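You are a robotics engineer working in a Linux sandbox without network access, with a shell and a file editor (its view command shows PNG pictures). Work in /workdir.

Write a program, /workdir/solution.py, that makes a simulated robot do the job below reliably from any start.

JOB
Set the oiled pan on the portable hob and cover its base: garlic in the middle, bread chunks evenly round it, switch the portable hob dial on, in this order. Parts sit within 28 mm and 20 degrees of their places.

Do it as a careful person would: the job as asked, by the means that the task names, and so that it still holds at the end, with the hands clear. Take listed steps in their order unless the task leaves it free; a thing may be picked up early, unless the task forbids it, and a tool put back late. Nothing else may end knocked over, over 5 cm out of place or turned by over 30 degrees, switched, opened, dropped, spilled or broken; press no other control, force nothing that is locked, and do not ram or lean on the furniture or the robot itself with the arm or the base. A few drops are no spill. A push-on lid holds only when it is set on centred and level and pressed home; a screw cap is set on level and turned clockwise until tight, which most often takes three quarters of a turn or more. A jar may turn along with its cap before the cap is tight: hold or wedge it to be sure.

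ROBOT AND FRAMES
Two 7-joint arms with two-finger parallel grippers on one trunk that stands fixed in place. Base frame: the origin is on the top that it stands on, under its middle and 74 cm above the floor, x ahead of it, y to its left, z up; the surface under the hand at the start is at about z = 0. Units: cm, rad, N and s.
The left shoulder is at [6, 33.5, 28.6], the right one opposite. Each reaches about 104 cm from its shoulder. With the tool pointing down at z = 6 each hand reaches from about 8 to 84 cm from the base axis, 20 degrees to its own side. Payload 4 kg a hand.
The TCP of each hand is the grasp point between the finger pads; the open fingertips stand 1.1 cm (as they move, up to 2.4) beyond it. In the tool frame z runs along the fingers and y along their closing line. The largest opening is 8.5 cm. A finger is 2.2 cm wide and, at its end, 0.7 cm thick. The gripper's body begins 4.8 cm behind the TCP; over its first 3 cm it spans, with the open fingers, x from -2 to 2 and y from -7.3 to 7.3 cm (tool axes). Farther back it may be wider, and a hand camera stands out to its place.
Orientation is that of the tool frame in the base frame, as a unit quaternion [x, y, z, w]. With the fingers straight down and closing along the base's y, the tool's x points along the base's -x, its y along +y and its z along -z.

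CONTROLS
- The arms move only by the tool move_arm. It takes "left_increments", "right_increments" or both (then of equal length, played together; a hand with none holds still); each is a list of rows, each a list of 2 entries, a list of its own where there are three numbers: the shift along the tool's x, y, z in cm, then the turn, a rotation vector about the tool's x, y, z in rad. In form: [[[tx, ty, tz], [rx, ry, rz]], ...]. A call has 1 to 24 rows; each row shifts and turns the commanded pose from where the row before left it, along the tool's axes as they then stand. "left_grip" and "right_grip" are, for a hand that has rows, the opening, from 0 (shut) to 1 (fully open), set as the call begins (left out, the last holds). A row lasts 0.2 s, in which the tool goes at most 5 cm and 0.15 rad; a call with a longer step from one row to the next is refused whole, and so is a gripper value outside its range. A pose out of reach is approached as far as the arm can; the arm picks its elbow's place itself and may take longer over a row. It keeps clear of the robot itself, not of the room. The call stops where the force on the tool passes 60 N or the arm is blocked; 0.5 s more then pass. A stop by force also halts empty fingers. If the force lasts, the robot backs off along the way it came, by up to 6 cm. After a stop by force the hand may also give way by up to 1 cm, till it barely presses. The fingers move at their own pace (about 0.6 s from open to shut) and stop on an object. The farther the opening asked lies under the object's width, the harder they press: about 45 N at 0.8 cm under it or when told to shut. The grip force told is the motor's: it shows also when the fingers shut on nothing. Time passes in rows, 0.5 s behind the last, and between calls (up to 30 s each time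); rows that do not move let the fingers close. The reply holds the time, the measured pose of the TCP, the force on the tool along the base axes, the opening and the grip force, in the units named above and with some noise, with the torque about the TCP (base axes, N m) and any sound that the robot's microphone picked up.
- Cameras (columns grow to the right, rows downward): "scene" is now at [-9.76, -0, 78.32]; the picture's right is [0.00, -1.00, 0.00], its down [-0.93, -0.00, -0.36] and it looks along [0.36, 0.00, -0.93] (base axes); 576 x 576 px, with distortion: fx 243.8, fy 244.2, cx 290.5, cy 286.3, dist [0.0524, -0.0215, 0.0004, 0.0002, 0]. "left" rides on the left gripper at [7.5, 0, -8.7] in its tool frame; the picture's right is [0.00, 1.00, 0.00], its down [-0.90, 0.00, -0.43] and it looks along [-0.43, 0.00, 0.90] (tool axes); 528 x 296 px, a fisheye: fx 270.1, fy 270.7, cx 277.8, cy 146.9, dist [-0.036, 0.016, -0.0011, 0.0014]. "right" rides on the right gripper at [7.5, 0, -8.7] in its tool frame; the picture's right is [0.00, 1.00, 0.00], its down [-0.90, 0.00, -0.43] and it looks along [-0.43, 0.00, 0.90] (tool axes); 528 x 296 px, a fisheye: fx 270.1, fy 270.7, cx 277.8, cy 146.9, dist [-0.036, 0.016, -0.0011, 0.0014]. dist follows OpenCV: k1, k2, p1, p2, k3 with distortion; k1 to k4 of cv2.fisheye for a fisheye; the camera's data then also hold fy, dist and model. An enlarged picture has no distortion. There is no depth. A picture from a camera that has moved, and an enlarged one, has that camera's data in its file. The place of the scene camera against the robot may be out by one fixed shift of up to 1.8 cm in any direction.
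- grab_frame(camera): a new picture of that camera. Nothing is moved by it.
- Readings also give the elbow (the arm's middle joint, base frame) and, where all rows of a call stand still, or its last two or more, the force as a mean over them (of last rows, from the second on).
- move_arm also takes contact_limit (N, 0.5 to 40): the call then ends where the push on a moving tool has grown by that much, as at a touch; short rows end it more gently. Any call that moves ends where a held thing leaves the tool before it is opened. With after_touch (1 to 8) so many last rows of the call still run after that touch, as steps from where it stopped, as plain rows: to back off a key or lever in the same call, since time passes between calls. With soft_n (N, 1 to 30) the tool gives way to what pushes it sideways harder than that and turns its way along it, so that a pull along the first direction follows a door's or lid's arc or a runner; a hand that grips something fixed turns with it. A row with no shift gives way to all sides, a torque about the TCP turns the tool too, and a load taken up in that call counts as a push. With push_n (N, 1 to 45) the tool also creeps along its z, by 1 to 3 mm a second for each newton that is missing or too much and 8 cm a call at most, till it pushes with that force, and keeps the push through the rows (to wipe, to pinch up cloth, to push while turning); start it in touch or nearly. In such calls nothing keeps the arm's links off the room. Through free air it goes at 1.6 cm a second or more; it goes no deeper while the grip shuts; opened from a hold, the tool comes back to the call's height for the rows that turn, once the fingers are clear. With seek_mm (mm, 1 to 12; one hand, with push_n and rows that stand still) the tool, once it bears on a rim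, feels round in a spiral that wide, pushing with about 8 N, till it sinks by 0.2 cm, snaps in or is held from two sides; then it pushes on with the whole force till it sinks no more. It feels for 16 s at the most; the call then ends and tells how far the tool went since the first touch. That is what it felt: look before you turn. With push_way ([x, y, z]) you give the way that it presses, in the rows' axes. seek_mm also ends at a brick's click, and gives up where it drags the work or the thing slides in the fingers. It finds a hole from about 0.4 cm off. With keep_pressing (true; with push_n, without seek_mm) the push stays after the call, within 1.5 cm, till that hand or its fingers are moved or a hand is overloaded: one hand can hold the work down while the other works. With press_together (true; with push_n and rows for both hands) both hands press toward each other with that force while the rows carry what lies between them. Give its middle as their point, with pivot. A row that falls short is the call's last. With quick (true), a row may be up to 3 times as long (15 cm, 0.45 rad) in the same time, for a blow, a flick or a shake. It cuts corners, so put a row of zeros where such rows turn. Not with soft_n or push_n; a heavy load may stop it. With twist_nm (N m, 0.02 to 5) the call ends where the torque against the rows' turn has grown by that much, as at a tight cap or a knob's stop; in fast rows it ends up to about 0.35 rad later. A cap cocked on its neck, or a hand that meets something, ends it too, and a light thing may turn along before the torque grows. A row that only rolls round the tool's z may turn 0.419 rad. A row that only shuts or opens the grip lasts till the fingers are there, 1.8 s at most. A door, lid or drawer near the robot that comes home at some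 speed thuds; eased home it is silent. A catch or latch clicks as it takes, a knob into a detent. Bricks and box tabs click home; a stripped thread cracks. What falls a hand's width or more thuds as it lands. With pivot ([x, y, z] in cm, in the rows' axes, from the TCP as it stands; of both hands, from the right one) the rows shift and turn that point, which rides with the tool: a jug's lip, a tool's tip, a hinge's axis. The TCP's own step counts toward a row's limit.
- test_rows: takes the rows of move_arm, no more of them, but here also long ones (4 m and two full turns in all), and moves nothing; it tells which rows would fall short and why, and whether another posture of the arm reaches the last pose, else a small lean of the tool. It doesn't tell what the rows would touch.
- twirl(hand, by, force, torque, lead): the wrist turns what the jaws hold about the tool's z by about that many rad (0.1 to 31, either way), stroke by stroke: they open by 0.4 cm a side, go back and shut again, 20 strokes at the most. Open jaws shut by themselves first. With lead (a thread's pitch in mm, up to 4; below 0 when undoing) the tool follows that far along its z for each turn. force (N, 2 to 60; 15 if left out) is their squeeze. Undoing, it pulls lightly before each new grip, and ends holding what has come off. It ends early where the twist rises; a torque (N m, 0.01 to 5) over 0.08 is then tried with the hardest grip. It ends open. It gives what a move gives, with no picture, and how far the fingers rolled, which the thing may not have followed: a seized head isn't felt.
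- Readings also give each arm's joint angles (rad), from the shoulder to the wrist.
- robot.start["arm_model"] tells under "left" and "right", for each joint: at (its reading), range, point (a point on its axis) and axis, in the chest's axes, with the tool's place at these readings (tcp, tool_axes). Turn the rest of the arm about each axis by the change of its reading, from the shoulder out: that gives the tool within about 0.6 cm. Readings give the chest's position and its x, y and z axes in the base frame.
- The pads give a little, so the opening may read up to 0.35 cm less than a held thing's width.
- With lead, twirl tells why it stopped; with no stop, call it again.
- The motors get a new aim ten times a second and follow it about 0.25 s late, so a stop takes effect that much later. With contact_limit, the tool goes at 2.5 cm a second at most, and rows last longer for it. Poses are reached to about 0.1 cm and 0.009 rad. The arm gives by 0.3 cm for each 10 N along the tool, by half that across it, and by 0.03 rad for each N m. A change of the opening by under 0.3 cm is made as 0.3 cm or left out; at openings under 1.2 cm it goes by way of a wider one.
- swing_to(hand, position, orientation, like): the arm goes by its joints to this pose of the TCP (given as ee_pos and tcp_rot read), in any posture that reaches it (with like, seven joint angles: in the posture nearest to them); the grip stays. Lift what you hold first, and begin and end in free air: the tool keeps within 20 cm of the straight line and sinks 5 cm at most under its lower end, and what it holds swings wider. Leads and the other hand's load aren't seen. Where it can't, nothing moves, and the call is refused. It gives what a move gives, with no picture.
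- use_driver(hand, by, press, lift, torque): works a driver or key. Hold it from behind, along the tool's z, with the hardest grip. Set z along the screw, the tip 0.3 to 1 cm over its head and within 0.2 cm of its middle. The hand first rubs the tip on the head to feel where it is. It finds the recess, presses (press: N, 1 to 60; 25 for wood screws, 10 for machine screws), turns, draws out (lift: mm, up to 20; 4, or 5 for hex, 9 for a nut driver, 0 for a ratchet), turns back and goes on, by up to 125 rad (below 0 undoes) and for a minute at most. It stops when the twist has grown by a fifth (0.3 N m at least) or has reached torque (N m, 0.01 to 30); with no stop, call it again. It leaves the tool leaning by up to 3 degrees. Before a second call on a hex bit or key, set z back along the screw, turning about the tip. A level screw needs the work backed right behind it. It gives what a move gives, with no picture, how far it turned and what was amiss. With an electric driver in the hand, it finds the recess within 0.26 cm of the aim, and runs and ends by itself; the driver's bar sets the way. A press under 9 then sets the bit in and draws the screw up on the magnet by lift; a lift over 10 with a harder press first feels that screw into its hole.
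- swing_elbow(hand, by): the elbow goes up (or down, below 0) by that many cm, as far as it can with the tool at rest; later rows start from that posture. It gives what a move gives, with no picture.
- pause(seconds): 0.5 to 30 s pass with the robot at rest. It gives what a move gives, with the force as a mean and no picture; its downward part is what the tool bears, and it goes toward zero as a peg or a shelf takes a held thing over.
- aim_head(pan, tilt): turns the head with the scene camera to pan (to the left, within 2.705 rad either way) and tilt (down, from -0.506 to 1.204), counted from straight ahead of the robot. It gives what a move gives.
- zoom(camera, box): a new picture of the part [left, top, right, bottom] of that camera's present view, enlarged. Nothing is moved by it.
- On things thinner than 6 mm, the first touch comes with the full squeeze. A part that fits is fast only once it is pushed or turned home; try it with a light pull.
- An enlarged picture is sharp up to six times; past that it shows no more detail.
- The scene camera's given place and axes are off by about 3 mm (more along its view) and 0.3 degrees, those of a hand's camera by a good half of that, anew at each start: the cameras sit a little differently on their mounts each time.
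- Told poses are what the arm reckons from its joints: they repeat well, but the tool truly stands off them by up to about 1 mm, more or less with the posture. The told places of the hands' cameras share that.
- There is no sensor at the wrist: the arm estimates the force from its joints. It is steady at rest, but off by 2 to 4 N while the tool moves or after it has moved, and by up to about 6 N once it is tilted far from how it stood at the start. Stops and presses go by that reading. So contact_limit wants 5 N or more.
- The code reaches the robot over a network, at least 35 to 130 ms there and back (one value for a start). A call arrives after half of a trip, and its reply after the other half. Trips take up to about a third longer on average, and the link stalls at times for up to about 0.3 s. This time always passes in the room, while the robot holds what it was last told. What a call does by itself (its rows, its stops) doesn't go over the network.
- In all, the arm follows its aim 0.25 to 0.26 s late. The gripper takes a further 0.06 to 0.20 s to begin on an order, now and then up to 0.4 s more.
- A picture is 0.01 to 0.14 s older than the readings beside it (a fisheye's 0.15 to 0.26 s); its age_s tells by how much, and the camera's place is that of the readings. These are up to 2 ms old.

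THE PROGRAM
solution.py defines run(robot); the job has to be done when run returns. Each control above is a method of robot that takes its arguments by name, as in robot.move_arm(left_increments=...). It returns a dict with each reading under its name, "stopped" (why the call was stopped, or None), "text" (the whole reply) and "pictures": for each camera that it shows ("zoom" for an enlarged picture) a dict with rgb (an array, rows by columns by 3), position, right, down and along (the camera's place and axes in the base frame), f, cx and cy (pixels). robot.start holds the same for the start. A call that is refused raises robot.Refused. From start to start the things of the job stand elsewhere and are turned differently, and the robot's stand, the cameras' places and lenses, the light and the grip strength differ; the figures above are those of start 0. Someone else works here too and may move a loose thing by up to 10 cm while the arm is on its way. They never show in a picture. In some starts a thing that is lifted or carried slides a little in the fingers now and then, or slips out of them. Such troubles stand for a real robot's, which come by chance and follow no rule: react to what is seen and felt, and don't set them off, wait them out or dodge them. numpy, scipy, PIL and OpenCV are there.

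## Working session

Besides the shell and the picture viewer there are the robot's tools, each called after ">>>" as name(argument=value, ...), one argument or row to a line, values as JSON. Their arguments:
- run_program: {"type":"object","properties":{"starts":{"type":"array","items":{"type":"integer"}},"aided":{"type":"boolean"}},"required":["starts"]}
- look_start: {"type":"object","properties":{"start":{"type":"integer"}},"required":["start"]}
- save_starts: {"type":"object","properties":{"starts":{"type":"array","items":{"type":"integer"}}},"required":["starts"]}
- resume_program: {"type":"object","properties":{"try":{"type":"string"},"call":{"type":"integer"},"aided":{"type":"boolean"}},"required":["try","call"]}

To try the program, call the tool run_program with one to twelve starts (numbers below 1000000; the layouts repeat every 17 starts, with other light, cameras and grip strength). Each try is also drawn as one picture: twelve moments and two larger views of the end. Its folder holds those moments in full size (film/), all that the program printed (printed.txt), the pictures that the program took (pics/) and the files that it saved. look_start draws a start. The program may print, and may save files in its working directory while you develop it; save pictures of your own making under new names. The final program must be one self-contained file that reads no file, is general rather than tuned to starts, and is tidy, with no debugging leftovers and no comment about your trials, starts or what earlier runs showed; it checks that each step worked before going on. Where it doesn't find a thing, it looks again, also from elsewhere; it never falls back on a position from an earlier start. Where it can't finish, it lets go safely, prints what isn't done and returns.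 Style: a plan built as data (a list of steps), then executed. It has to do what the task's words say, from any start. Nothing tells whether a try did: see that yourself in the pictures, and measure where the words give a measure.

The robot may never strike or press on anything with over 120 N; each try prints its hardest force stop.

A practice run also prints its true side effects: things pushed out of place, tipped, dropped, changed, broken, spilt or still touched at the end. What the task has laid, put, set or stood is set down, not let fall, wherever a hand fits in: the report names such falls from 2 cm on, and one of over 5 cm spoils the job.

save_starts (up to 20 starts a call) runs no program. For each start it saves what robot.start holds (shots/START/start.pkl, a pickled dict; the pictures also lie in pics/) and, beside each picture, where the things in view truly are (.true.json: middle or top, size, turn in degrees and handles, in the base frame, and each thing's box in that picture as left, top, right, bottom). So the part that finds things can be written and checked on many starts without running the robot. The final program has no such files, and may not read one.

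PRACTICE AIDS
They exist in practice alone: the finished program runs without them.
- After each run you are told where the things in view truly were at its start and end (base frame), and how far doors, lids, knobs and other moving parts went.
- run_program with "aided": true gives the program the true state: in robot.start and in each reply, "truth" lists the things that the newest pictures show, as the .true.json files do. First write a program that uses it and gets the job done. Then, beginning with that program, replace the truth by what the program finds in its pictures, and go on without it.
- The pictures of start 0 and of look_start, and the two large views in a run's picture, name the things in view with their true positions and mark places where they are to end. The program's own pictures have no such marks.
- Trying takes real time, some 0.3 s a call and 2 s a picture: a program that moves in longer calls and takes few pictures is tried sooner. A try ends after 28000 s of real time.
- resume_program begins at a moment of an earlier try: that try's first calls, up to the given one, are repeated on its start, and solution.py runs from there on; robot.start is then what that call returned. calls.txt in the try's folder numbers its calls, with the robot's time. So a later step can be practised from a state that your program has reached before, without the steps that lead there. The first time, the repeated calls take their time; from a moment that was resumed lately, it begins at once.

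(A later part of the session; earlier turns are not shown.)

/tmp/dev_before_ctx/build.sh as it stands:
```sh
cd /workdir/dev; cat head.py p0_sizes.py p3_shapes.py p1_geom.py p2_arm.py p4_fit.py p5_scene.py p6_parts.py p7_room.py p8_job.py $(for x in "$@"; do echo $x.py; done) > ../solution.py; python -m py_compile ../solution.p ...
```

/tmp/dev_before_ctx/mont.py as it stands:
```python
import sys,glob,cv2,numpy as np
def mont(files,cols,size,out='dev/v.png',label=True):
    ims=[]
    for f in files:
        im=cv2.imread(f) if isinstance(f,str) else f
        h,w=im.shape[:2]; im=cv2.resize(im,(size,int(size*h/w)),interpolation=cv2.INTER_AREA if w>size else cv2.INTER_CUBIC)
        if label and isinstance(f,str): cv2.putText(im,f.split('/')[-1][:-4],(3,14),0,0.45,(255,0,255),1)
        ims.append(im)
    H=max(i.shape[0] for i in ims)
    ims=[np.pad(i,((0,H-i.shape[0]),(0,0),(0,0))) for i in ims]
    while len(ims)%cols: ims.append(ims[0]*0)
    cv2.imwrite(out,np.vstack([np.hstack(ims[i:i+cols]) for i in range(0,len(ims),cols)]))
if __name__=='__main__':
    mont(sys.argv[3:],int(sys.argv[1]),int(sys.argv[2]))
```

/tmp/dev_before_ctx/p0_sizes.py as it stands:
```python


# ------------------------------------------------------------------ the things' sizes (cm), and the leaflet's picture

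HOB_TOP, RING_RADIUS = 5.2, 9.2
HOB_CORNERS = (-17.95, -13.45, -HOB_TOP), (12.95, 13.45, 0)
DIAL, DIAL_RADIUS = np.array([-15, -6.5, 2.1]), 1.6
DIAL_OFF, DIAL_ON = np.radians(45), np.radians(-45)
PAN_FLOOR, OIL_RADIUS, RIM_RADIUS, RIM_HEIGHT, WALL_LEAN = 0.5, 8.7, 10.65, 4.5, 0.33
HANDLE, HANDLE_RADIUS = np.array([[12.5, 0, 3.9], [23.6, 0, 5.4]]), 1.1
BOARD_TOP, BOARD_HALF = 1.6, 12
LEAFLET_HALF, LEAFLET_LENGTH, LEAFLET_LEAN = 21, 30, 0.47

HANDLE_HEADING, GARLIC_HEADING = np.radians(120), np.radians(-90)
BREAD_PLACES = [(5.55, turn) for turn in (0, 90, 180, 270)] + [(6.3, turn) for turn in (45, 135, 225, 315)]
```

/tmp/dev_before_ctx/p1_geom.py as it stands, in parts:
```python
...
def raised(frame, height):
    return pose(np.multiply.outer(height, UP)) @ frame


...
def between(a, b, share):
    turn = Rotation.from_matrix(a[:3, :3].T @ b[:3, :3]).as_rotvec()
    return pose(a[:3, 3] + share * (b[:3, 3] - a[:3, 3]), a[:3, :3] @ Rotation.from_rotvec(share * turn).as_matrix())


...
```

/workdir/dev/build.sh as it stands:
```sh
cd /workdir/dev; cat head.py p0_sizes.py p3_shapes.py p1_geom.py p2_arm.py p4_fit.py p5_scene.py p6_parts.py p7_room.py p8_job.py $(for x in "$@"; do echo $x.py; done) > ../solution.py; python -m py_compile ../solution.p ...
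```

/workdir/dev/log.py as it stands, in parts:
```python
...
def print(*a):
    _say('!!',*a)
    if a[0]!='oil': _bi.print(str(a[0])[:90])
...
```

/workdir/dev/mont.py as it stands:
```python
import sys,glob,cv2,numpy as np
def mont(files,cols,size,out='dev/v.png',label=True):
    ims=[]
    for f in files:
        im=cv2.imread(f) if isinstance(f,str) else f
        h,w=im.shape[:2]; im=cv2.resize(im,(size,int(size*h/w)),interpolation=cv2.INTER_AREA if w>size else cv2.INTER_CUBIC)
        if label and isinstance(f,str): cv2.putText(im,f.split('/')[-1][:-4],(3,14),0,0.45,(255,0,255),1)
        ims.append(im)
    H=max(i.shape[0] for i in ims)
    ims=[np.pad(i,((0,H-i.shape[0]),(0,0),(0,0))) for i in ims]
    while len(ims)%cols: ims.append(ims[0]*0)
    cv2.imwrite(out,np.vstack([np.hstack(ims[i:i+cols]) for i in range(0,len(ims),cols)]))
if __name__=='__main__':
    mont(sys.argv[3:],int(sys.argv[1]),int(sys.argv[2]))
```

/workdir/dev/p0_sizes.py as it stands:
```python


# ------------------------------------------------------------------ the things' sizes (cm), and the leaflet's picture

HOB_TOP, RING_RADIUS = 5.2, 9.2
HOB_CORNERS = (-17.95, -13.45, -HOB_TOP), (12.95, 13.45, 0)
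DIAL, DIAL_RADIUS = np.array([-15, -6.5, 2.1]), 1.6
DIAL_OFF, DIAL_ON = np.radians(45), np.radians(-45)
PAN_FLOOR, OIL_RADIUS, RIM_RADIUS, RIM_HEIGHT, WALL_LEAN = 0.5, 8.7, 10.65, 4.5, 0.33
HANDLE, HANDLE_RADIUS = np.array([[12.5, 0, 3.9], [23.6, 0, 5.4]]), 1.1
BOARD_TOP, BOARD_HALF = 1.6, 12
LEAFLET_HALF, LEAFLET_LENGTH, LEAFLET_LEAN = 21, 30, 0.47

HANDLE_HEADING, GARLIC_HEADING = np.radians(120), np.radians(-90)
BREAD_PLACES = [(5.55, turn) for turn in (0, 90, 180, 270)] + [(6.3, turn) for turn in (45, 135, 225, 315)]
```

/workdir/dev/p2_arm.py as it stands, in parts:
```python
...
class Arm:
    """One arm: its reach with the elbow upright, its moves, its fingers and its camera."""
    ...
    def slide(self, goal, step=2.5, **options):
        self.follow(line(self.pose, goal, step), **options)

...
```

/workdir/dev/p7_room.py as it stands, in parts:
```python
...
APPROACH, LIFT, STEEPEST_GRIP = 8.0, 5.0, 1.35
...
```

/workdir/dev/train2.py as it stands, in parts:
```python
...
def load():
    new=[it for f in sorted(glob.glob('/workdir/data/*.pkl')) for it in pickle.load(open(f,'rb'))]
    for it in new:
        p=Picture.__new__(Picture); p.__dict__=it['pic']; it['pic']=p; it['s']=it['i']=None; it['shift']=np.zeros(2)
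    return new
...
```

>>> run_program(
  starts=[3,15,0,13],
  aided=true,
)

```text
start 3: the program ran to its end; ended at 1237 s after 806 calls; force stops 0; side effects: chunk on the floor; picture: runs/025_start3/film.png
truly, at the start (base frame, cm): oiled pan middle [34.5, 46.7, 3.3], turned -133.0 degrees; garlic clove middle [23.1, -1.2, 0.8], turned 176.0 degrees; bread chunk middle [39.8, -30.7, 1.5], turned -115.0 degrees; bread chunk middle [24.1, -22.1, 3.1], turned 164.0 degrees; bread chunk middle [35.3, -7.5, 3.1], turned -6.0 degrees; bread chunk middle [49.6, -8.0, 2.0], turned 6.0 degrees; bread chunk middle [34.9, -22.8, 3.1], turned -4.0 degrees; bread chunk middle [19.1, -9.7, 1.5], turned -107.0 degrees; bread chunk middle [42.8, -14.9, 3.1], turned 91.0 degrees; bread chunk middle [32.1, -29.5, 1.5], turned -66.0 degrees; portable hob dial middle [23.8, 6.9, 6.3], turned to 0.0 degrees (shut 0.0, open 90.0); leaflet middle [62.4, -16.6, 13.3], turned -90.0 degrees; bread board middle [35.0, -15.1, 0.8], turned -90.0 degrees
truly, at the end (base frame, cm): oiled pan middle [35.4, 19.3, 8.5], turned -147.0 degrees; garlic clove middle [39.1, 14.1, 6.5], turned 89.0 degrees; bread chunk middle [18.2, -130.6, -72.5], turned 154.0 degrees; bread chunk middle [39.0, 8.5, 7.2], turned -86.0 degrees; bread chunk middle [34.3, 18.5, 7.2], turned 137.0 degrees; bread chunk middle [44.5, 14.1, 7.2], turned 3.0 degrees; bread chunk middle [34.5, 9.5, 7.2], turned -131.0 degrees; bread chunk middle [33.5, 14.0, 7.2], turned -180.0 degrees; bread chunk middle [43.6, 18.3, 7.2], turned 50.0 degrees; bread chunk middle [39.1, 19.8, 7.2], turned 90.0 degrees; portable hob dial middle [23.8, 6.9, 6.3], turned to 0.0 degrees (shut 0.0, open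 90.0); bread board middle [35.0, -15.1, 0.8], turned -90.0 degrees
truly, parts that move: portable hob dial turns from 0 (shut) to 90 (open) degrees: 0 at the start, 0 to 0 on the way, 0 at the end
   
lay a garlic clove in place 0: the right arm ended 3.8 cm and 0.00 rad short (stopped in r
   
lay a bread chunk in place 8: the bread chunk has slipped
   
lay a bread chunk in place 8: no bread chunk is to be seen
   
lay a bread chunk in place 8: no bread chunk is to be seen
   
lay a bread chunk in place 8: no bread chunk is to be seen
   
lay a bread chunk in place 8: no bread chunk is to be seen
   
lay a bread chunk in place 8: no bread chunk is to be seen
lay a bread chunk in place 8: the right arm ended 18.6 cm and 0.00 rad short (None)
   
lay a bread chunk in place 8: no bread chunk is to be seen
   
lay a bread chunk in place 8: no bread chunk is to be seen
Not done:

start 15: the program ran to its end; ended at 1066 s after 591 calls; force stops 0; side effects: none; picture: runs/025_start15/film.png
truly, at the start (base frame, cm): oiled pan middle [34.5, 37.1, 3.3], turned 63.0 degrees; garlic clove middle [28.8, -36.9, 0.9], turned -81.0 degrees; bread chunk middle [18.5, -17.8, 1.5], turned 72.0 degrees; bread chunk middle [18.2, -26.0, 1.5], turned 141.0 degrees; bread chunk middle [35.3, -12.5, 3.1], turned -6.0 degrees; bread chunk middle [25.8, -27.2, 3.1], turned -63.0 degrees; bread chunk middle [34.9, -27.7, 3.1], turned -4.0 degrees; bread chunk middle [47.4, -6.3, 2.0], turned 29.0 degrees; bread chunk middle [42.8, -19.9, 3.1], turned 91.0 degrees; bread chunk middle [42.5, -31.5, 3.1], turned -178.0 degrees; portable hob dial middle [23.8, 1.9, 6.3], turned to 0.0 degrees (shut 0.0, open 90.0); leaflet middle [61.1, -22.7, 13.3], turned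 -91.0 degrees; bread board middle [35.0, -20.1, 0.8], turned -90.0 degrees
truly, at the end (base frame, cm): oiled pan middle [35.7, 13.5, 8.5], turned -150.0 degrees; garlic clove middle [39.0, 8.0, 6.6], turned -89.0 degrees; bread chunk middle [39.0, 13.5, 7.2], turned 90.0 degrees; bread chunk middle [34.3, 3.6, 7.2], turned -133.0 degrees; bread chunk middle [33.9, 8.0, 7.2], turned 178.0 degrees; bread chunk middle [44.4, 7.8, 7.2], turned -2.0 degrees; bread chunk middle [43.6, 12.3, 7.2], turned 46.0 degrees; bread chunk middle [43.2, 3.4, 7.2], turned -45.0 degrees; bread chunk middle [38.8, 2.9, 7.2], turned -90.0 degrees; bread chunk middle [34.7, 12.5, 7.2], turned 138.0 degrees; portable hob dial middle [23.8, 1.9, 6.3], turned to 90.0 degrees (shut 0.0, open 90.0); bread board middle [35.0, -20.1, 0.8], turned -90.0 degrees
truly, parts that move: portable hob dial turns from 0 (shut) to 90 (open) degrees: 0 at the start, 0 to 90 on the way, 90 at the end
   
lay a bread chunk in place 3: the bread chunk has slipped
   
lay a bread chunk in place 8: the bread chunk has slipped
   
   
Done: the pan is on the hob with its base covered, and the hob is on.

start 0: the program ran to its end; ended at 1366 s after 726 calls; force stops 0; side effects: none; picture: runs/025_start0/film.png
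truly, at the start (base frame, cm): oiled pan middle [47.2, 26.5, 3.3], turned 15.0 degrees; garlic clove middle [43.6, -16.4, 0.9], turned -55.0 degrees; bread chunk middle [27.3, -11.7, 2.3], turned -178.0 degrees; bread chunk middle [29.6, -38.6, 2.4], turned -73.0 degrees; bread chunk middle [13.4, -18.8, 1.5], turned -22.0 degrees; bread chunk middle [22.6, -34.9, 3.1], turned -23.0 degrees; bread chunk middle [39.9, -41.7, 1.5], turned 63.0 degrees; bread chunk middle [15.7, -27.1, 1.5], turned 80.0 degrees; bread chunk middle [37.8, -24.9, 3.1], turned 91.0 degrees; bread chunk middle [40.6, -34.9, 3.1], turned -162.0 degrees; portable hob dial middle [18.8, -3.1, 6.3], turned to 0.0 degrees (shut 0.0, open 90.0); leaflet middle [57.4, -26.6, 13.3], turned -90.0 degrees; bread board middle [30.0, -25.1, 0.8], turned -90.0 degrees
truly, at the end (base frame, cm): oiled pan middle [31.1, 9.0, 8.5], turned -151.0 degrees; garlic clove middle [34.2, 3.5, 6.6], turned -92.0 degrees; bread chunk middle [38.6, -1.6, 7.2], turned -46.0 degrees; bread chunk middle [40.0, 3.0, 7.2], turned -6.0 degrees; bread chunk middle [39.1, 7.8, 7.2], turned 44.0 degrees; bread chunk middle [30.2, 8.4, 7.2], turned 132.0 degrees; bread chunk middle [28.8, 3.8, 7.2], turned 178.0 degrees; bread chunk middle [30.3, -1.1, 7.2], turned -123.0 degrees; bread chunk middle [34.0, -1.9, 7.2], turned -90.0 degrees; bread chunk middle [34.6, 8.6, 7.2], turned 86.0 degrees; portable hob dial middle [18.8, -3.1, 6.3], turned to 90.0 degrees (shut 0.0, open 90.0); bread board middle [30.0, -25.2, 0.8], turned -90.0 degrees
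truly, parts that move: portable hob dial turns from 0 (shut) to 90 (open) degrees: 0 at the start, 0 to 90 on the way, 90 at the end
   
lay a bread chunk in place 8: the right arm ended 3.4 cm and 0.00 rad short (stopped in ro
   
lay a bread chunk in place 8: the right arm ended 12.2 cm and 1.38 rad short (stopped in r
   
lay a bread chunk in place 8: the bread chunk has slipped
   
   
Done: the pan is on the hob with its base covered, and the hob is on.

start 13: the program ran to its end; ended at 788 s after 409 calls; force stops 0; side effects: none; picture: runs/025_start13/film.png
truly, at the start (base frame, cm): oiled pan middle [37.6, 40.6, 3.3], turned -142.0 degrees; garlic clove middle [14.2, -5.8, 0.9], turned -72.0 degrees; bread chunk middle [20.6, -15.4, 3.1], turned -178.0 degrees; bread chunk middle [23.4, -37.0, 1.5], turned -10.0 degrees; bread chunk middle [12.7, -22.8, 1.5], turned -176.0 degrees; bread chunk middle [27.4, -18.3, 3.1], turned 21.0 degrees; bread chunk middle [30.3, -25.9, 3.1], turned -8.0 degrees; bread chunk middle [42.2, -7.7, 3.1], turned -170.0 degrees; bread chunk middle [37.3, -36.6, 1.5], turned 117.0 degrees; bread chunk middle [40.4, -25.2, 3.1], turned -148.0 degrees; portable hob dial middle [18.8, 1.9, 6.3], turned to 0.0 degrees (shut 0.0, open 90.0); leaflet middle [57.0, -27.0, 13.3], turned -88.0 degrees; bread board middle [30.8, -18.2, 0.8], turned -93.0 degrees
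truly, at the end (base frame, cm): oiled pan middle [30.4, 13.8, 8.5], turned -149.0 degrees; garlic clove middle [33.7, 8.5, 6.6], turned -100.0 degrees; bread chunk middle [33.9, 14.0, 7.2], turned 90.0 degrees; bread chunk middle [28.2, 8.7, 7.2], turned 180.0 degrees; bread chunk middle [29.3, 4.3, 7.2], turned -134.0 degrees; bread chunk middle [39.3, 8.4, 7.2], turned -1.0 degrees; bread chunk middle [33.6, 2.9, 7.2], turned -89.0 degrees; bread chunk middle [38.2, 3.9, 7.2], turned -44.0 degrees; bread chunk middle [38.4, 12.7, 7.2], turned 46.0 degrees; bread chunk middle [29.4, 13.0, 7.2], turned 135.0 degrees; portable hob dial middle [18.8, 1.9, 6.3], turned to 90.0 degrees (shut 0.0, open 90.0); bread board middle [30.8, -18.2, 0.8], turned -93.0 degrees
truly, parts that move: portable hob dial turns from 0 (shut) to 90 (open) degrees: 0 at the start, 0 to 90 on the way, 90 at the end
   
   
Done: the pan is on the hob with its base covered, and the hob is on.
```

```bash
cd /workdir; cut -c1-210 runs/025_start3/log.txt | grep -v '^\[[0-9]*\] glance True' | head -90
```

```text
[34] look_at_dial [23.96, 7.06, 7.3] y44 t0 shift [0. 0. 0.] TRUE [23.8, 6.9, 6.3] yNone tNone 
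[44] look_at_dial [23.6, 6.85, 7.3] y44 t0 shift [0. 0. 0.] TRUE [23.8, 6.9, 6.3] yNone tNone 
[60] survey (20s) shift [-0.12  0.17 -0.02] hob [38.78, 13.45, 5.2] y0 t0 board [35.0, -15.0, 1.6] y0 t0 leaflet [52.4, -14.75, 0.0] y0 t27 call 30
[60] !!     g[23.3, -1.4, 1.2]y-7 t95 | b[42.7, -14.9, 3.2]y93 | b[39.8, -30.6, 1.6]y-115 | b[24.1, -22.1, 3.2]y162 | b[34.9, -22.6, 3.2]y-3 | b[35.2, -7.4, 3.2]y-7 | b[32.1, -29.4, 1.6]y-59 | b[19.1, -9.7, 1.6
[94] measure_pan [39.37, 42.59, 0.0] y138 t0 TRUE [34.5, 46.7, 3.3] y-133.0 t0 
[122] lower_pan [38.85, 13.53, 5.2] y120 t0 
[138] measure_pan [38.94, 14.01, 5.2] y122 t0 TRUE [35.4, 19.3, 8.5] y-147.0 t0 
[165] examine [22.91, -1.4, 1.13] y165 t115 q0.94 p24 TRUE [23.1, -1.2, 0.8] y176.0 t151 
[197] STOP row 3 (right hand): the held thing left the tool
[211] STOP row 3 (right hand): the held thing left the tool
[212] STOP row 3 (right hand): the held thing left the tool
[212] !! lay a garlic clove in place 0: the right arm ended 3.8 cm and 0.00 rad short (stopped in row 3 (right hand): the held thing left the tool; the commanded pose is now the measured one)
[212] holds False F0.1 [22.79, -1.37, 2.4] y165 t115 TRUE [22.4, -1.1, 0.8] y160.0 t151 
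[226] measure_pan [38.94, 14.01, 5.2] y122 t0 TRUE [35.4, 19.3, 8.5] y-147.0 t0 
[246] survey (2s) shift [-0.12  0.17 -0.02] hob [38.78, 13.45, 5.2] y0 t0 board [35.0, -15.0, 1.6] y0 t0 leaflet [52.4, -14.75, 0.0] y0 t27 call 128
[246] !!     g[22.2, -1.3, 1.1]y151 t115 | b[42.7, -14.9, 3.2]y93 | b[34.9, -22.6, 3.2]y-3 | b[24.1, -22.1, 3.2]y162 | b[39.8, -30.6, 1.6]y-115 | b[19.1, -9.7, 1.6]y-114 | b[35.2, -7.4, 3.2]y-7 | b[49.5, -7.8, 
[275] examine [22.52, -1.18, 0.96] y-10 t0 q0.81 p44 TRUE [22.4, -1.1, 0.8] y160.0 t151 
[304] STOP row 3 (right hand): the held thing left the tool
[312] pick cost 3.9 w3.38 gap 0.7 slant 7 3.25>3.29/0.0 2.70>2.81/2.8 DRAG goal [15.52, -1.18, 0.96] y-10 t0 call 159 
[330] examine [15.53, -1.57, 0.98] y-36 t0 q0.85 p47 TRUE [15.5, -1.4, 0.8] y143.0 t151 
[356] pick cost 1.3 w2.26 gap 0.7 slant 0 2.50>2.47/0.0 1.95>2.11/6.3 goal [38.94, 14.01, 6.55] y-88 t0 call 184 
[360] holds True F6.6 [38.93, 13.9, 11.64] y-88 t0 TRUE [39.0, 14.0, 11.4] y90.0 t151 
[384] examine [49.53, -7.87, 2.05] y5 t32 q0.91 p53 TRUE [49.6, -8.0, 2.0] y6.0 t34 
[410] pick cost 2.6 w3.67 gap 0.7 slant 16 3.92>3.96/0.1 3.37>3.41/0.4 goal [44.49, 14.21, 7.2] y2 t0 call 212 
[416] holds True F0.6 [44.49, 14.19, 12.29] y2 t0 TRUE [44.6, 14.1, 12.2] y4.0 t3 
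[433] examine [32.03, -29.33, 1.56] y-65 t0 q0.98 p57 TRUE [32.1, -29.5, 1.5] y-66.0 t0 
[463] pick cost 2.6 w4.24 gap 0.7 slant 15 4.34>4.37/0.1 3.79>3.84/0.7 goal [38.75, 19.56, 7.2] y92 t0 call 240 
[472] holds True F0.7 [38.94, 19.53, 12.24] y92 t0 TRUE [39.2, 19.7, 12.1] y90.0 t0 
[492] examine [19.11, -9.68, 1.51] y-108 t0 q0.94 p61 TRUE [19.1, -9.7, 1.5] y-107.0 t0 
[512] STOP row 3 (right hand): the held thing left the tool
[518] pick cost 1.9 w4.23 gap 0.7 slant 15 4.40>4.44/0.0 3.85>3.91/1.6 goal [33.39, 13.82, 7.2] y-178 t0 call 271 
[524] holds True F1.0 [33.37, 13.84, 12.27] y-178 t0 TRUE [33.4, 14.0, 12.3] y-179.0 t0 
[544] examine [24.03, -22.13, 3.16] y163 t0 q0.94 p65 TRUE [24.1, -22.1, 3.1] y164.0 t0 
[569] pick cost 2.1 w3.67 gap 0.7 slant 15 3.84>3.89/0.1 3.29>3.36/0.9 goal [39.13, 8.47, 7.2] y-88 t0 call 302 
[576] holds True F1.2 [39.11, 8.42, 12.41] y-88 t0 TRUE [38.9, 8.5, 12.3] y-86.0 t0 
[593] examine [42.62, -14.93, 3.17] y91 t0 q0.94 p69 TRUE [42.8, -14.9, 3.1] y91.0 t0 
[612] pick cost 2.8 w3.67 gap 0.7 slant 0 3.92>3.91/0.1 3.37>3.36/1.3 goal [43.42, 18.45, 7.2] y47 t0 call 325 
[618] holds True F1.4 [43.34, 18.46, 12.23] y47 t0 TRUE [43.5, 18.3, 12.1] y50.0 t0 
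[633] examine [35.21, -7.44, 3.16] y-4 t0 q0.94 p73 TRUE [35.3, -7.5, 3.1] y-6.0 t0 
[648] pick cost 2.3 w3.67 gap 0.7 slant 0 5.07>5.09/0.1 3.52>3.6/0.5 goal [34.33, 18.31, 7.2] y137 t0 call 346 
[657] holds True F0.8 [34.23, 18.33, 12.35] y137 t0 TRUE [34.3, 18.5, 12.2] y137.0 t0 
[673] examine [34.84, -22.61, 3.13] y-5 t0 q0.93 p77 TRUE [34.9, -22.8, 3.1] y-4.0 t0 
[689] pick cost 2.3 w3.67 gap 0.7 slant 0 5.07>5.09/0.0 3.52>3.53/0.9 goal [34.64, 9.41, 7.2] y-133 t0 call 368 
[696] holds True F1.4 [34.64, 9.41, 12.24] y-133 t0 TRUE [34.6, 9.6, 12.2] y-131.0 t0 
[713] examine [39.78, -30.59, 1.51] y-115 t0 q0.96 p81 TRUE [39.8, -30.7, 1.5] y-115.0 t0 
[735] pick cost 2.3 w3.67 gap 0.7 slant 0 3.99>4.03/0.1 3.44>3.48/0.9 goal [43.55, 9.72, 7.2] y-43 t0 call 396 
[740] holds False F0.0 [43.67, 9.66, 12.24] y-43 t0 TRUE [44.5, 14.1, 7.2] y3.0 t0 
[740] !! lay a bread chunk in place 8: the bread chunk has slipped
[740] holds False F0.0 [43.67, 9.66, 12.24] y-43 t0 TRUE [44.5, 14.1, 7.2] y3.0 t0 
[753] measure_pan [39.02, 14.01, 5.2] y124 t0 TRUE [35.4, 19.3, 8.5] y-147.0 t0 
[803] survey (4s) shift [-0.12  0.17 -0.02] hob [38.78, 13.45, 5.2] y0 t0 board [35.0, -15.0, 1.6] y0 t0 leaflet [52.4, -14.75, 0.0] y0 t27 call 451
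[803] !!     g[38.9, 14.1, 6.6]y-87 | b[38.9, 19.8, 7.2]y93 | b[43.4, 18.3, 7.2]y48 | b[34.5, 9.5, 7.2]y-133 | b[39.0, 8.6, 7.2]y-85 | b[34.3, 18.3, 7.2]y132 | b[33.4, 13.9, 7.2]y-178 | b[44.4, 14.1, 7.3]y4
[803] !! lay a bread chunk in place 8: no bread chunk is to be seen
[811] measure_pan [39.02, 14.01, 5.2] y124 t0 TRUE [35.4, 19.3, 8.5] y-147.0 t0 
[862] survey (4s) shift [-0.12  0.17 -0.02] hob [38.78, 13.45, 5.2] y0 t0 board [35.0, -15.0, 1.6] y0 t0 leaflet [52.4, -14.75, 0.0] y0 t27 call 498
[862] !!     g[38.9, 14.1, 6.6]y-87 | b[38.9, 19.8, 7.2]y93 | b[43.4, 18.3, 7.2]y48 | b[33.4, 13.9, 7.2]y-178 | b[39.0, 8.6, 7.2]y-85 | b[34.5, 9.5, 7.2]y-133 | b[34.3, 18.3, 7.2]y132 | b[44.4, 14.1, 7.3]y4
[862] !! lay a bread chunk in place 8: no bread chunk is to be seen
[869] measure_pan [39.02, 14.01, 5.2] y124 t0 TRUE [35.4, 19.3, 8.5] y-147.0 t0 
[921] survey (4s) shift [-0.12  0.17 -0.02] hob [38.78, 13.45, 5.2] y0 t0 board [35.0, -15.0, 1.6] y0 t0 leaflet [52.4, -14.75, 0.0] y0 t27 call 547
[921] !!     g[38.9, 14.1, 6.6]y-87 | b[33.4, 13.9, 7.2]y-178 | b[38.9, 19.8, 7.2]y93 | b[39.0, 8.6, 7.2]y-85 | b[43.4, 18.3, 7.2]y48 | b[34.3, 18.3, 7.2]y132 | b[34.5, 9.5, 7.2]y-133 | b[44.4, 14.1, 7.3]y4
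[921] !! lay a bread chunk in place 8: no bread chunk is to be seen
[928] measure_pan [39.02, 14.01, 5.2] y124 t0 TRUE [35.4, 19.3, 8.5] y-147.0 t0 
[981] survey (4s) shift [-0.12  0.17 -0.02] hob [38.78, 13.45, 5.2] y0 t0 board [35.0, -15.0, 1.6] y0 t0 leaflet [52.4, -14.75, 0.0] y0 t27 call 596
[981] !!     g[38.9, 14.1, 6.6]y-87 | b[38.9, 19.8, 7.2]y93 | b[43.4, 18.3, 7.2]y48 | b[33.4, 13.9, 7.2]y-178 | b[34.5, 9.5, 7.2]y-133 | b[34.3, 18.3, 7.2]y132 | b[39.0, 8.6, 7.2]y-85 | b[44.4, 14.1, 7.3]y4
[981] !! lay a bread chunk in place 8: no bread chunk is to be seen
[988] measure_pan [39.02, 14.01, 5.2] y124 t0 TRUE [35.4, 19.3, 8.5] y-147.0 t0 
[1039] survey (4s) shift [-0.12  0.17 -0.02] hob [38.78, 13.45, 5.2] y0 t0 board [35.0, -15.0, 1.6] y0 t0 leaflet [52.4, -14.75, 0.0] y0 t27 call 644
[1039] !!     g[38.9, 14.1, 6.6]y-87 | b[43.4, 18.3, 7.2]y48 | b[38.9, 19.8, 7.2]y93 | b[33.4, 13.9, 7.2]y-178 | b[34.3, 18.3, 7.2]y132 | b[34.5, 9.5, 7.2]y-133 | b[39.0, 8.6, 7.2]y-85 | b[44.4, 14.1, 7.3]y4
[1039] !! lay a bread chunk in place 8: no bread chunk is to be seen
[1046] measure_pan [39.02, 14.01, 5.2] y124 t0 TRUE [35.4, 19.3, 8.5] y-147.0 t0 
[1091] !! lay a bread chunk in place 8: the right arm ended 18.6 cm and 0.00 rad short (None)
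[1102] measure_pan [39.02, 14.01, 5.2] y124 t0 TRUE [35.4, 19.3, 8.5] y-147.0 t0 
[1160] survey (4s) shift [-0.12  0.17 -0.02] hob [38.78, 13.45, 5.2] y0 t0 board [35.0, -15.0, 1.6] y0 t0 leaflet [52.4, -14.75, 0.0] y0 t27 call 745
[1160] !!     g[38.9, 14.1, 6.6]y-87 | b[38.9, 19.8, 7.2]y93 | b[43.4, 18.3, 7.2]y48 | b[34.5, 9.5, 7.2]y-133 | b[39.0, 8.6, 7.2]y-85 | b[33.4, 13.9, 7.2]y-178 | b[34.3, 18.3, 7.2]y132 | b[44.4, 14.1, 7.3]y4
[1160] !! lay a bread chunk in place 8: no bread chunk is to be seen
[1169] measure_pan [39.02, 14.01, 5.2] y124 t0 TRUE [35.4, 19.3, 8.5] y-147.0 t0 
[1226] survey (4s) shift [-0.12  0.17 -0.02] hob [38.78, 13.45, 5.2] y0 t0 board [35.0, -15.0, 1.6] y0 t0 leaflet [52.4, -14.75, 0.0] y0 t27 call 803
[1226] !!     g[38.9, 14.1, 6.6]y-87 | b[33.4, 13.9, 7.2]y-178 | b[38.9, 19.8, 7.2]y93 | b[43.4, 18.3, 7.2]y48 | b[39.0, 8.6, 7.2]y-85 | b[34.5, 9.5, 7.2]y-133 | b[34.3, 18.3, 7.2]y132 | b[44.4, 14.1, 7.3]y4
[1226] !! lay a bread chunk in place 8: no bread chunk is to be seen
[1237] !! Not done: lay a bread chunk in place 8; check the pan's base; switch the hob on; draw the hands back
[1237] END real 1107 cpu 116 pics 304 calls 806
```

```bash
cd /workdir; sed -n 375,405p runs/025_start3/calls.txt | cut -c1-260; ls runs/025_start3/ | head -5; ls runs/025_start3/film; cat runs/025_start3/printed.txt | tail -5 | cut -c1-300
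```

```text
375 703.5 s move_arm
376 703.6 s zoom
377 707.8 s move_arm
378 708.7 s swing_elbow
379 708.8 s zoom
380 711.0 s move_arm
381 712.8 s swing_elbow
382 712.9 s zoom
383 715.9 s move_arm
384 720.4 s move_arm
385 721.6 s swing_elbow
386 721.7 s zoom
387 723.2 s move_arm
388 725.4 s move_arm
389 726.8 s move_arm
390 727.5 s move_arm
391 728.3 s move_arm
392 730.1 s move_arm
393 731.5 s move_arm
394 732.4 s move_arm
395 733.1 s move_arm
396 735.3 s move_arm
397 740.4 s move_arm
398 740.5 s zoom
399 740.6 s zoom
400 742.4 s move_arm
401 744.1 s move_arm
402 745.7 s move_arm
403 747.3 s move_arm
404 749.9 s move_arm
405 750.0 s grab_frame
calls.txt
film
film.png
log.txt
p001.pkl
00_0s.png
01_49s.png
02_97s.png
03_142s.png
04_208s.png
05_304s.png
06_382s.png
07_536s.png
08_740s.png
09_966s.png
10_1071s.png
11_1237s.png
   
lay a bread chunk in place 8: no bread chunk is to be seen
   
lay a bread chunk in place 8: no bread chunk is to be seen
Not done:
```

```bash
cd /workdir; for s in 15 0; do echo == $s; cut -c1-190 runs/025_start$s/log.txt | grep -v 'glance True' | grep -B4 -A3 -E 'STOP|!! lay' | grep -v '!!     ' ; done
```

```text
== 15
[276] holds True F1.3 [38.82, 13.4, 12.33] y90 t0 TRUE [39.0, 13.5, 12.3] y89.0 t0 
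[294] examine [34.83, -27.72, 3.15] y-5 t0 q0.92 p34 TRUE [34.9, -27.7, 3.1] y-4.0 t0 
[312] pick cost 1.6 w3.67 gap 0.7 slant 0 5.07>5.11/0.0 3.52>3.51/0.3 goal [33.34, 7.86, 7.2] y180 t0 call 157 
[320] holds False F0.1 [33.38, 7.9, 12.38] y-180 t0 TRUE [39.0, 13.5, 7.2] y90.0 t0 
[320] !! lay a bread chunk in place 3: the bread chunk has slipped
[320] holds False F0.1 [33.38, 7.9, 12.38] y-180 t0 TRUE [39.0, 13.5, 7.2] y90.0 t0 
[337] measure_pan [38.89, 7.94, 5.2] y120 t0 TRUE [35.7, 13.5, 8.5] y-150.0 t0 
[356] survey (2s) shift [-0.19 -0.   -0.03] hob [38.73, 8.34, 5.2] y0 t0 board [35.0, -20.0, 1.6] y0 t0 leaflet [51.72, -21.0, 0.0] y-2 t27 call 190
--
[737] pick cost 2.6 w2.79 gap 0.7 slant 15 4.19>4.33/0.0 2.64>2.73/2.9 DRAG goal [49.57, -14.35, 2.43] y-122 t81 call 386 
[763] examine [49.28, -13.86, 2.1] y65 t78 q0.83 p88 TRUE [49.4, -13.8, 2.0] y53.0 t82 
[809] pick cost 5.9 w3.94 gap 0.7 slant 11 3.57>3.59/0.1 3.02>3.04/0.6 goal [39.5, -19.5, 3.69] y-68 t24 call 433 
[818] holds False F0.1 [39.47, -19.49, 8.72] y-68 t24 TRUE [41.8, -23.1, 2.8] y130.0 t165 
[818] !! lay a bread chunk in place 8: the bread chunk has slipped
[818] holds False F0.1 [39.47, -19.49, 8.72] y-68 t24 TRUE [41.8, -23.1, 2.8] y130.0 t165 
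[836] measure_pan [38.89, 7.86, 5.2] y120 t0 TRUE [35.7, 13.5, 8.5] y-150.0 t0 
[855] survey (2s) shift [-0.19 -0.   -0.03] hob [38.73, 8.34, 5.2] y0 t0 board [35.0, -20.0, 1.6] y0 t0 leaflet [51.72, -21.0, 0.0] y-2 t27 call 466
== 0
[714] holds True F1.0 [30.25, -1.2, 12.35] y-137 t0 TRUE [30.2, -1.2, 12.4] y-123.0 t0 
[734] examine [27.52, -11.79, 2.3] y-177 t42 q0.91 p67 TRUE [27.3, -11.7, 2.3] y-178.0 t43 
[763] pick cost 2.7 w4.36 gap 0.7 slant 10 4.53>4.56/0.1 3.98>3.99/0.8 DRAG goal [9.52, -11.79, 2.3] y-177 t42 call 367 
[792] examine [10.11, -12.06, 1.45] y163 t97 q0.89 p72 TRUE [9.9, -12.1, 1.5] y163.0 t101 
[820] STOP row 3 (right hand): the held thing left the tool
[820] !! lay a bread chunk in place 8: the right arm ended 3.4 cm and 0.00 rad short (stopped in row 3 (right hand): the held thing left the tool; the commanded pose is now the measured one)
[820] holds True F0.0 [10.13, -12.03, 3.16] y163 t96 TRUE [10.0, -12.3, 1.5] y162.0 t101 
[821] holds False F0.1 [10.09, -12.02, 6.52] y163 t96 TRUE [10.0, -12.3, 1.5] y162.0 t101 
[821] holds False F0.1 [10.09, -12.02, 6.52] y163 t96 TRUE [10.0, -12.3, 1.5] y162.0 t101 
--
[882] survey (6s) shift [0.04 0.18 0.01] hob [34.02, 3.51, 5.2] y0 t0 board [30.35, -25.15, 1.6] y0 t0 leaflet [48.0, -25.75, 0.0] y0 t27 call 451
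[901] examine [10.15, -12.23, 1.46] y163 t95 q0.87 p108 TRUE [10.0, -12.3, 1.5] y162.0 t101 
[935] pick cost 5.1 w3.02 gap 0.7 slant 31 3.34>3.32/0.1 2.79>2.83/1.3 goal [36.5, -24.0, 3.83] y-29 t24 call 475 
[940] STOP row 21 (right hand): the held thing left the tool
[940] !! lay a bread chunk in place 8: the right arm ended 12.2 cm and 1.38 rad short (stopped in row 21 (right hand): the held thing left the tool; the commanded pose is now the measured on
[940] holds False F0.1 [25.79, -18.67, 11.89] y50 t76 TRUE [24.0, -22.4, 2.9] y61.0 t166 
[952] measure_pan [34.58, 3.51, 5.2] y118 t0 TRUE [31.1, 9.0, 8.5] y-151.0 t0 
[972] survey (3s) shift [0.04 0.18 0.01] hob [34.02, 3.51, 5.2] y0 t0 board [30.35, -25.0, 1.6] y0 t0 leaflet [48.0, -25.75, 0.0] y0 t27 call 506
--
[1198] holds True F0.7 [36.52, -23.95, 8.55] y-165 t16 TRUE [36.4, -23.9, 8.7] y-171.0 t18 
[1212] examine [36.76, -24.4, 3.12] y-175 t0 q0.97 p151 TRUE [36.5, -24.3, 3.1] y-174.0 t0 
[1226] pick cost 2.9 w3.67 gap 0.7 slant 0 5.07>5.08/0.0 3.52>3.53/1.0 goal [38.69, -1.27, 7.2] y-47 t0 call 635 
[1234] holds False F0.1 [38.67, -1.25, 12.35] y-47 t0 TRUE [40.0, 3.0, 7.2] y-6.0 t0 
[1234] !! lay a bread chunk in place 8: the bread chunk has slipped
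[1234] holds False F0.1 [38.67, -1.25, 12.35] y-47 t0 TRUE [40.0, 3.0, 7.2] y-6.0 t0 
[1247] measure_pan [34.5, 3.51, 5.2] y118 t0 TRUE [31.1, 9.0, 8.5] y-151.0 t0 
[1265] survey (2s) shift [0.04 0.18 0.01] hob [34.02, 3.51, 5.2] y0 t0 board [30.35, -25.0, 1.6] y0 t0 leaflet [48.0, -25.75, 0.0] y0 t27 call 666
```

```bash
cd /workdir; cat dev/lib2.py; cat > /tmp/a.py <<'E'
exec(open('dev/lib2.py').read())
import glob
def tr(run,t0,t1):
    for f in sorted(glob.glob(f'runs/{run}/p*.pkl')):
        d=pickle.load(open(f,'rb'))
        if t0<=d['t']<=t1:
            print(f[-8:],round(d['t']),d['who'][-2:],[(t['centre'],t.get('yaw'),t.get('tilt')) for t in (d['truth'] or []) if t['name']=='bread chunk' and not 7.1<t['centre'][2]<7.3])
tr('025_start15',305,352)
print()
tr('025_start0',1220,1262)
print()
tr('025_start3',720,775)
E
python /tmp/a.py | cut -c1-330
```

```text
import pickle,glob,sys,os
src=''.join(open(f'/workdir/dev/{n}.py').read() for n in 'head p0_sizes p3_shapes p1_geom p2_arm p4_fit p5_scene p6_parts p7_room p8_job'.split())
exec(src)
sys.path.insert(0,'/workdir/dev')
from mont import mont
def show(ims,cols,size,out='/workdir/dev/v.png'):
    mont([np.ascontiguousarray(i[...,::-1]) if i.ndim==3 else np.dstack([i]*3) for i in ims],cols,size,out)
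def lp(f):
    d=pickle.load(open(f,'rb'))
    if d['rgb'].ndim<3: d['rgb']=cv2.imdecode(d['rgb'],1)
    p=Picture(d); p.d=d
    if 'shift' in d: p.eye=p.eye+d['tool'][:3,:3]@d['shift']
    return p
def P(run,n): return lp(glob.glob(f'/workdir/runs/{run}*')[0]+f'/p{n:03d}.pkl')
def fr(F): return f"{F[:3,3].round(2).tolist()} y{np.degrees(yaw_of(F)):.0f} t{np.degrees(tilt_of(F)):.0f}"
p036.pkl 320 ['look_closely', 'zoom'] [([18.2, -26.0, 1.5], 141.0, 0), ([35.3, -12.5, 3.1], -6.0, 0), ([34.8, -27.9, 3.1], -4.0, 0), ([47.4, -6.3, 2.0], 29.0, 78), ([42.8, -19.9, 3.1], 91.0, 0), ([42.5, -31.5, 3.1], -178.0, 0)]
p037.pkl 320 ['look_closely', 'zoom'] [([18.2, -26.0, 1.5], 141.0, 0), ([35.3, -12.5, 3.1], -6.0, 0), ([34.8, -27.9, 3.1], -4.0, 0), ([47.4, -6.3, 2.0], 29.0, 78), ([42.8, -19.9, 3.1], 91.0, 0), ([42.5, -31.5, 3.1], -178.0, 0)]
p038.pkl 334 ['look_wide', 'look'] [([18.2, -26.0, 1.5], 141.0, 0), ([35.3, -12.5, 3.1], -6.0, 0), ([34.8, -27.9, 3.1], -4.0, 0), ([47.4, -6.3, 2.0], 29.0, 78), ([42.8, -19.9, 3.1], 91.0, 0), ([42.5, -31.5, 3.1], -178.0, 0)]
p039.pkl 337 ['look_wide', 'look'] [([18.2, -26.0, 1.5], 141.0, 0), ([35.3, -12.5, 3.1], -6.0, 0), ([34.8, -27.9, 3.1], -4.0, 0), ([47.4, -6.3, 2.0], 29.0, 78), ([42.8, -19.9, 3.1], 91.0, 0), ([42.5, -31.5, 3.1], -178.0, 0)]
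p040.pkl 339 ['look_wide', 'look'] [([18.2, -26.0, 1.5], 141.0, 0), ([35.3, -12.5, 3.1], -6.0, 0), ([34.8, -27.9, 3.1], -4.0, 0), ([47.4, -6.3, 2.0], 29.0, 78), ([42.8, -19.9, 3.1], 91.0, 0), ([42.5, -31.5, 3.1], -178.0, 0)]
p041.pkl 339 ['look_sharp', 'zoom'] [([18.2, -26.0, 1.5], 141.0, 0), ([35.3, -12.5, 3.1], -6.0, 0), ([34.8, -27.9, 3.1], -4.0, 0), ([47.4, -6.3, 2.0], 29.0, 78), ([42.8, -19.9, 3.1], 91.0, 0), ([42.5, -31.5, 3.1], -178.0, 0)]
p042.pkl 341 ['look_wide', 'look'] [([18.2, -26.0, 1.5], 141.0, 0), ([35.3, -12.5, 3.1], -6.0, 0), ([34.8, -27.9, 3.1], -4.0, 0), ([47.4, -6.3, 2.0], 29.0, 78), ([42.8, -19.9, 3.1], 91.0, 0), ([42.5, -31.5, 3.1], -178.0, 0)]
p043.pkl 341 ['look_sharp', 'zoom'] [([18.2, -26.0, 1.5], 141.0, 0), ([35.3, -12.5, 3.1], -6.0, 0), ([34.8, -27.9, 3.1], -4.0, 0), ([47.4, -6.3, 2.0], 29.0, 78), ([42.8, -19.9, 3.1], 91.0, 0), ([42.5, -31.5, 3.1], -178.0, 0)]
p044.pkl 344 ['look_wide', 'look'] [([18.2, -26.0, 1.5], 141.0, 0), ([35.3, -12.5, 3.1], -6.0, 0), ([34.8, -27.9, 3.1], -4.0, 0), ([47.4, -6.3, 2.0], 29.0, 78), ([42.8, -19.9, 3.1], 91.0, 0), ([42.5, -31.5, 3.1], -178.0, 0)]
p045.pkl 344 ['look_sharp', 'zoom'] [([18.2, -26.0, 1.5], 141.0, 0), ([35.3, -12.5, 3.1], -6.0, 0), ([34.8, -27.9, 3.1], -4.0, 0), ([47.4, -6.3, 2.0], 29.0, 78), ([42.8, -19.9, 3.1], 91.0, 0), ([42.5, -31.5, 3.1], -178.0, 0)]
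p046.pkl 350 ['look_wide', 'look'] [([18.2, -26.0, 1.5], 141.0, 0), ([35.3, -12.5, 3.1], -6.0, 0), ([34.8, -27.9, 3.1], -4.0, 0), ([47.4, -6.3, 2.0], 29.0, 78), ([42.8, -19.9, 3.1], 91.0, 0), ([42.5, -31.5, 3.1], -178.0, 0)]
p047.pkl 350 ['look_sharp', 'zoom'] [([18.2, -26.0, 1.5], 141.0, 0), ([35.3, -12.5, 3.1], -6.0, 0), ([34.8, -27.9, 3.1], -4.0, 0), ([47.4, -6.3, 2.0], 29.0, 78), ([42.8, -19.9, 3.1], 91.0, 0), ([42.5, -31.5, 3.1], -178.0, 0)]

p153.pkl 1234 ['look_closely', 'zoom'] [([36.6, -24.1, 3.1], -173.0, 0)]
p154.pkl 1234 ['look_closely', 'zoom'] [([36.6, -24.1, 3.1], -173.0, 0)]
p155.pkl 1245 ['look_wide', 'look'] [([36.6, -24.1, 3.1], -173.0, 0)]
p156.pkl 1247 ['look_wide', 'look'] [([36.6, -24.1, 3.1], -173.0, 0)]
p157.pkl 1250 ['look_wide', 'look'] [([36.6, -24.1, 3.1], -173.0, 0)]
p158.pkl 1250 ['look_sharp', 'zoom'] [([36.6, -24.1, 3.1], -173.0, 0)]
p159.pkl 1252 ['look_wide', 'look'] [([36.6, -24.1, 3.1], -173.0, 0)]
p160.pkl 1252 ['look_sharp', 'zoom'] [([36.6, -24.1, 3.1], -173.0, 0)]
p161.pkl 1254 ['look_wide', 'look'] [([36.6, -24.1, 3.1], -173.0, 0)]
p162.pkl 1254 ['look_sharp', 'zoom'] [([36.6, -24.1, 3.1], -173.0, 0)]
p163.pkl 1260 ['look_wide', 'look'] [([36.6, -24.1, 3.1], -173.0, 0)]
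p164.pkl 1260 ['look_sharp', 'zoom'] [([36.6, -24.1, 3.1], -173.0, 0)]

p082.pkl 722 ['look_closely', 'zoom'] [([39.8, -30.7, 1.5], -115.0, 0)]
p083.pkl 740 ['look_closely', 'zoom'] [([18.2, -130.6, -72.5], 154.0, 0)]
p084.pkl 740 ['look_closely', 'zoom'] [([18.2, -130.6, -72.5], 154.0, 0)]
p085.pkl 750 ['look_wide', 'look'] [([18.2, -130.6, -72.5], 154.0, 0)]
p086.pkl 753 ['look_wide', 'look'] [([18.2, -130.6, -72.5], 154.0, 0)]
p087.pkl 755 ['look_wide', 'look'] [([18.2, -130.6, -72.5], 154.0, 0)]
p088.pkl 755 ['look_sharp', 'zoom'] [([18.2, -130.6, -72.5], 154.0, 0)]
p089.pkl 757 ['look_wide', 'look'] [([18.2, -130.6, -72.5], 154.0, 0)]
p090.pkl 757 ['look_sharp', 'zoom'] [([18.2, -130.6, -72.5], 154.0, 0)]
p091.pkl 760 ['look_wide', 'look'] [([18.2, -130.6, -72.5], 154.0, 0)]
p092.pkl 760 ['look_sharp', 'zoom'] [([18.2, -130.6, -72.5], 154.0, 0)]
p093.pkl 764 ['look_wide', 'look'] [([18.2, -130.6, -72.5], 154.0, 0)]
p094.pkl 764 ['look_sharp', 'zoom'] [([18.2, -130.6, -72.5], 154.0, 0)]
p095.pkl 769 ['look_wide', 'look'] [([18.2, -130.6, -72.5], 154.0, 0)]
p096.pkl 769 ['look_sharp', 'zoom'] [([18.2, -130.6, -72.5], 154.0, 0)]
p097.pkl 772 ['look_wide', 'look'] [([18.2, -130.6, -72.5], 154.0, 0)]
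p098.pkl 772 ['look_sharp', 'zoom'] [([18.2, -130.6, -72.5], 154.0, 0)]
```

View /workdir/runs/025_start3/film/08_740s.png

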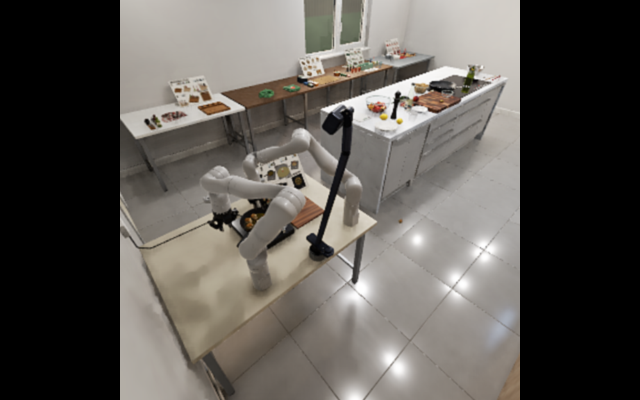

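```bash
cd /workdir; python - <<'E'
import pickle,numpy as np
np.set_printoptions(suppress=True,precision=4)
d=pickle.load(open('runs/025_start3/p083.pkl','rb')); print(repr(d['tool'].tolist())); print(d['held'][1].round(2), d['opening'])
d=pickle.load(open('runs/025_start3/p082.pkl','rb')); print(d['tool'].round(2))
open('dev/x1.py','w').write('''
GOAL=np.array(%r)
def run(robot):
    arm=Arm.__new__(Arm); arm.robot,arm.side,arm.reply=robot,'right',robot.start
    def st(tag):
        r=arm.reply; T=r.get('truth') or []
        c=[(t['centre'],t.get('yaw'),t.get('tilt')) for t in T if t['name']=='bread chunk' and not 7.1<t['centre'][2]<7.3]
        print(tag,r['time'],r['right_ee_pos'],r['right_width'],r['right_grasp_force'],r['stopped'],c, r['text'][-60:] if 'sound' in r['text'] or 'thud' in r['text'] else '')
    print(list(robot.start))
    st('start')
    arm.slide(raised(arm.pose,LIFT),1.0); st('lift')
    p=raised(arm.pose,7)
    arm.slide(p); st('up')
    arm.slide(between(p,raised(GOAL,3),0.3)); st('way')
''' % pickle.load(open('runs/025_start3/p083.pkl','rb'))['tool'].tolist())
E
sh dev/build.sh x1
```

```text
[[0.7292379976507638, -0.6842576162747108, 0.001859395696398671, 44.08], [-0.6842576162747108, -0.729239997000975, -0.0007357608777147429, 9.19], [0.001859395696398671, -0.0007357608777147429, -0.9999980006497892, 13.67], [0.0, 0.0, 0.0, 1.0]]
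[[ 1.   -0.   -0.    0.62]
 [-0.   -1.    0.   -0.06]
 [-0.    0.   -1.    1.43]
 [ 0.    0.    0.    1.  ]] 3.43
[[ -0.41  -0.91   0.    39.49]
 [ -0.91   0.41  -0.   -31.13]
 [  0.    -0.    -1.    10.95]
 [  0.     0.     0.     1.  ]]
1627 ../solution.py
```

>>> resume_program(
  try="025_start3",
  call=395,
  aided=true,
)

```text
start 3: the program ran to its end; ended at 739 s after 3 calls; force stops 0; side effects: none; picture: runs/026_start3/film.png
truly, at the start (base frame, cm): oiled pan middle [34.5, 46.7, 3.3], turned -133.0 degrees; garlic clove middle [23.1, -1.2, 0.8], turned 176.0 degrees; bread chunk middle [39.8, -30.7, 1.5], turned -115.0 degrees; bread chunk middle [24.1, -22.1, 3.1], turned 164.0 degrees; bread chunk middle [35.3, -7.5, 3.1], turned -6.0 degrees; bread chunk middle [49.6, -8.0, 2.0], turned 6.0 degrees; bread chunk middle [34.9, -22.8, 3.1], turned -4.0 degrees; bread chunk middle [19.1, -9.7, 1.5], turned -107.0 degrees; bread chunk middle [42.8, -14.9, 3.1], turned 91.0 degrees; bread chunk middle [32.1, -29.5, 1.5], turned -66.0 degrees; portable hob dial middle [23.8, 6.9, 6.3], turned to 0.0 degrees (shut 0.0, open 90.0); leaflet middle [62.4, -16.6, 13.3], turned -90.0 degrees; bread board middle [35.0, -15.1, 0.8], turned -90.0 degrees
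truly, at the end (base frame, cm): oiled pan middle [35.4, 19.3, 8.5], turned -147.0 degrees; bread chunk middle [46.3, -36.9, 1.5], turned 104.0 degrees; bread chunk middle [34.3, 18.5, 7.2], turned 137.0 degrees; bread chunk middle [44.5, 14.1, 7.2], turned 3.0 degrees; bread chunk middle [34.5, 9.5, 7.2], turned -131.0 degrees; bread chunk middle [33.5, 14.0, 7.2], turned -180.0 degrees; bread chunk middle [43.6, 18.3, 7.2], turned 50.0 degrees; bread chunk middle [39.1, 19.8, 7.2], turned 90.0 degrees; portable hob dial middle [23.8, 6.9, 6.3], turned to 0.0 degrees (shut 0.0, open 90.0); bread board middle [35.0, -15.1, 0.8], turned -90.0 degrees; leaflet middle [62.4, -16.6, 13.3], turned -90.0 degrees
truly, parts that move: portable hob dial turns from 0 (shut) to 90 (open) degrees: 0 at the start, 0 to 0 on the way, 0 at the end
['stopped', 'text', 'time', 'left_ee_pos', 'left_tcp_rot', 'left_ft_force', 'left_mean force', 'left_moment', 'left_width', 'left_grasp_force', 'left_joint angles', 'left_elbow', 'right_ee_pos', 'right_tcp_rot', 'right_ft_force', 'right_mean force', 'right_moment', 'right_width', 'right_grasp_force', 'right_joint angles', 'right_elbow', "right joints allow a turn about the tool's z of", 'chest position', 'chest axes', 'truth', 'pictures', 'arm_model']
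start 733.1 [39.47, -31.05, 2.94] 3.48 1.0 None [([39.6, -30.6, 1.5], -115.0, 0)] 
lift 735.3 [39.48, -31.03, 7.97] 3.48 1.1 None [([39.6, -30.6, 6.5], -115.0, 0)] 
up 737.0 [39.45, -31.13, 14.94] 3.43 0.0 None [([46.3, -36.9, 1.5], 104.0, 0)] .0, 0.0, 0.0], [0.0, 1.0, 0.0], [0.0, 0.0, 1.0]]
heard: thud
way 739.0 [40.86, -18.91, 15.49] 3.43 0.1 None [([46.3, -36.9, 1.5], 104.0, 0)]
```

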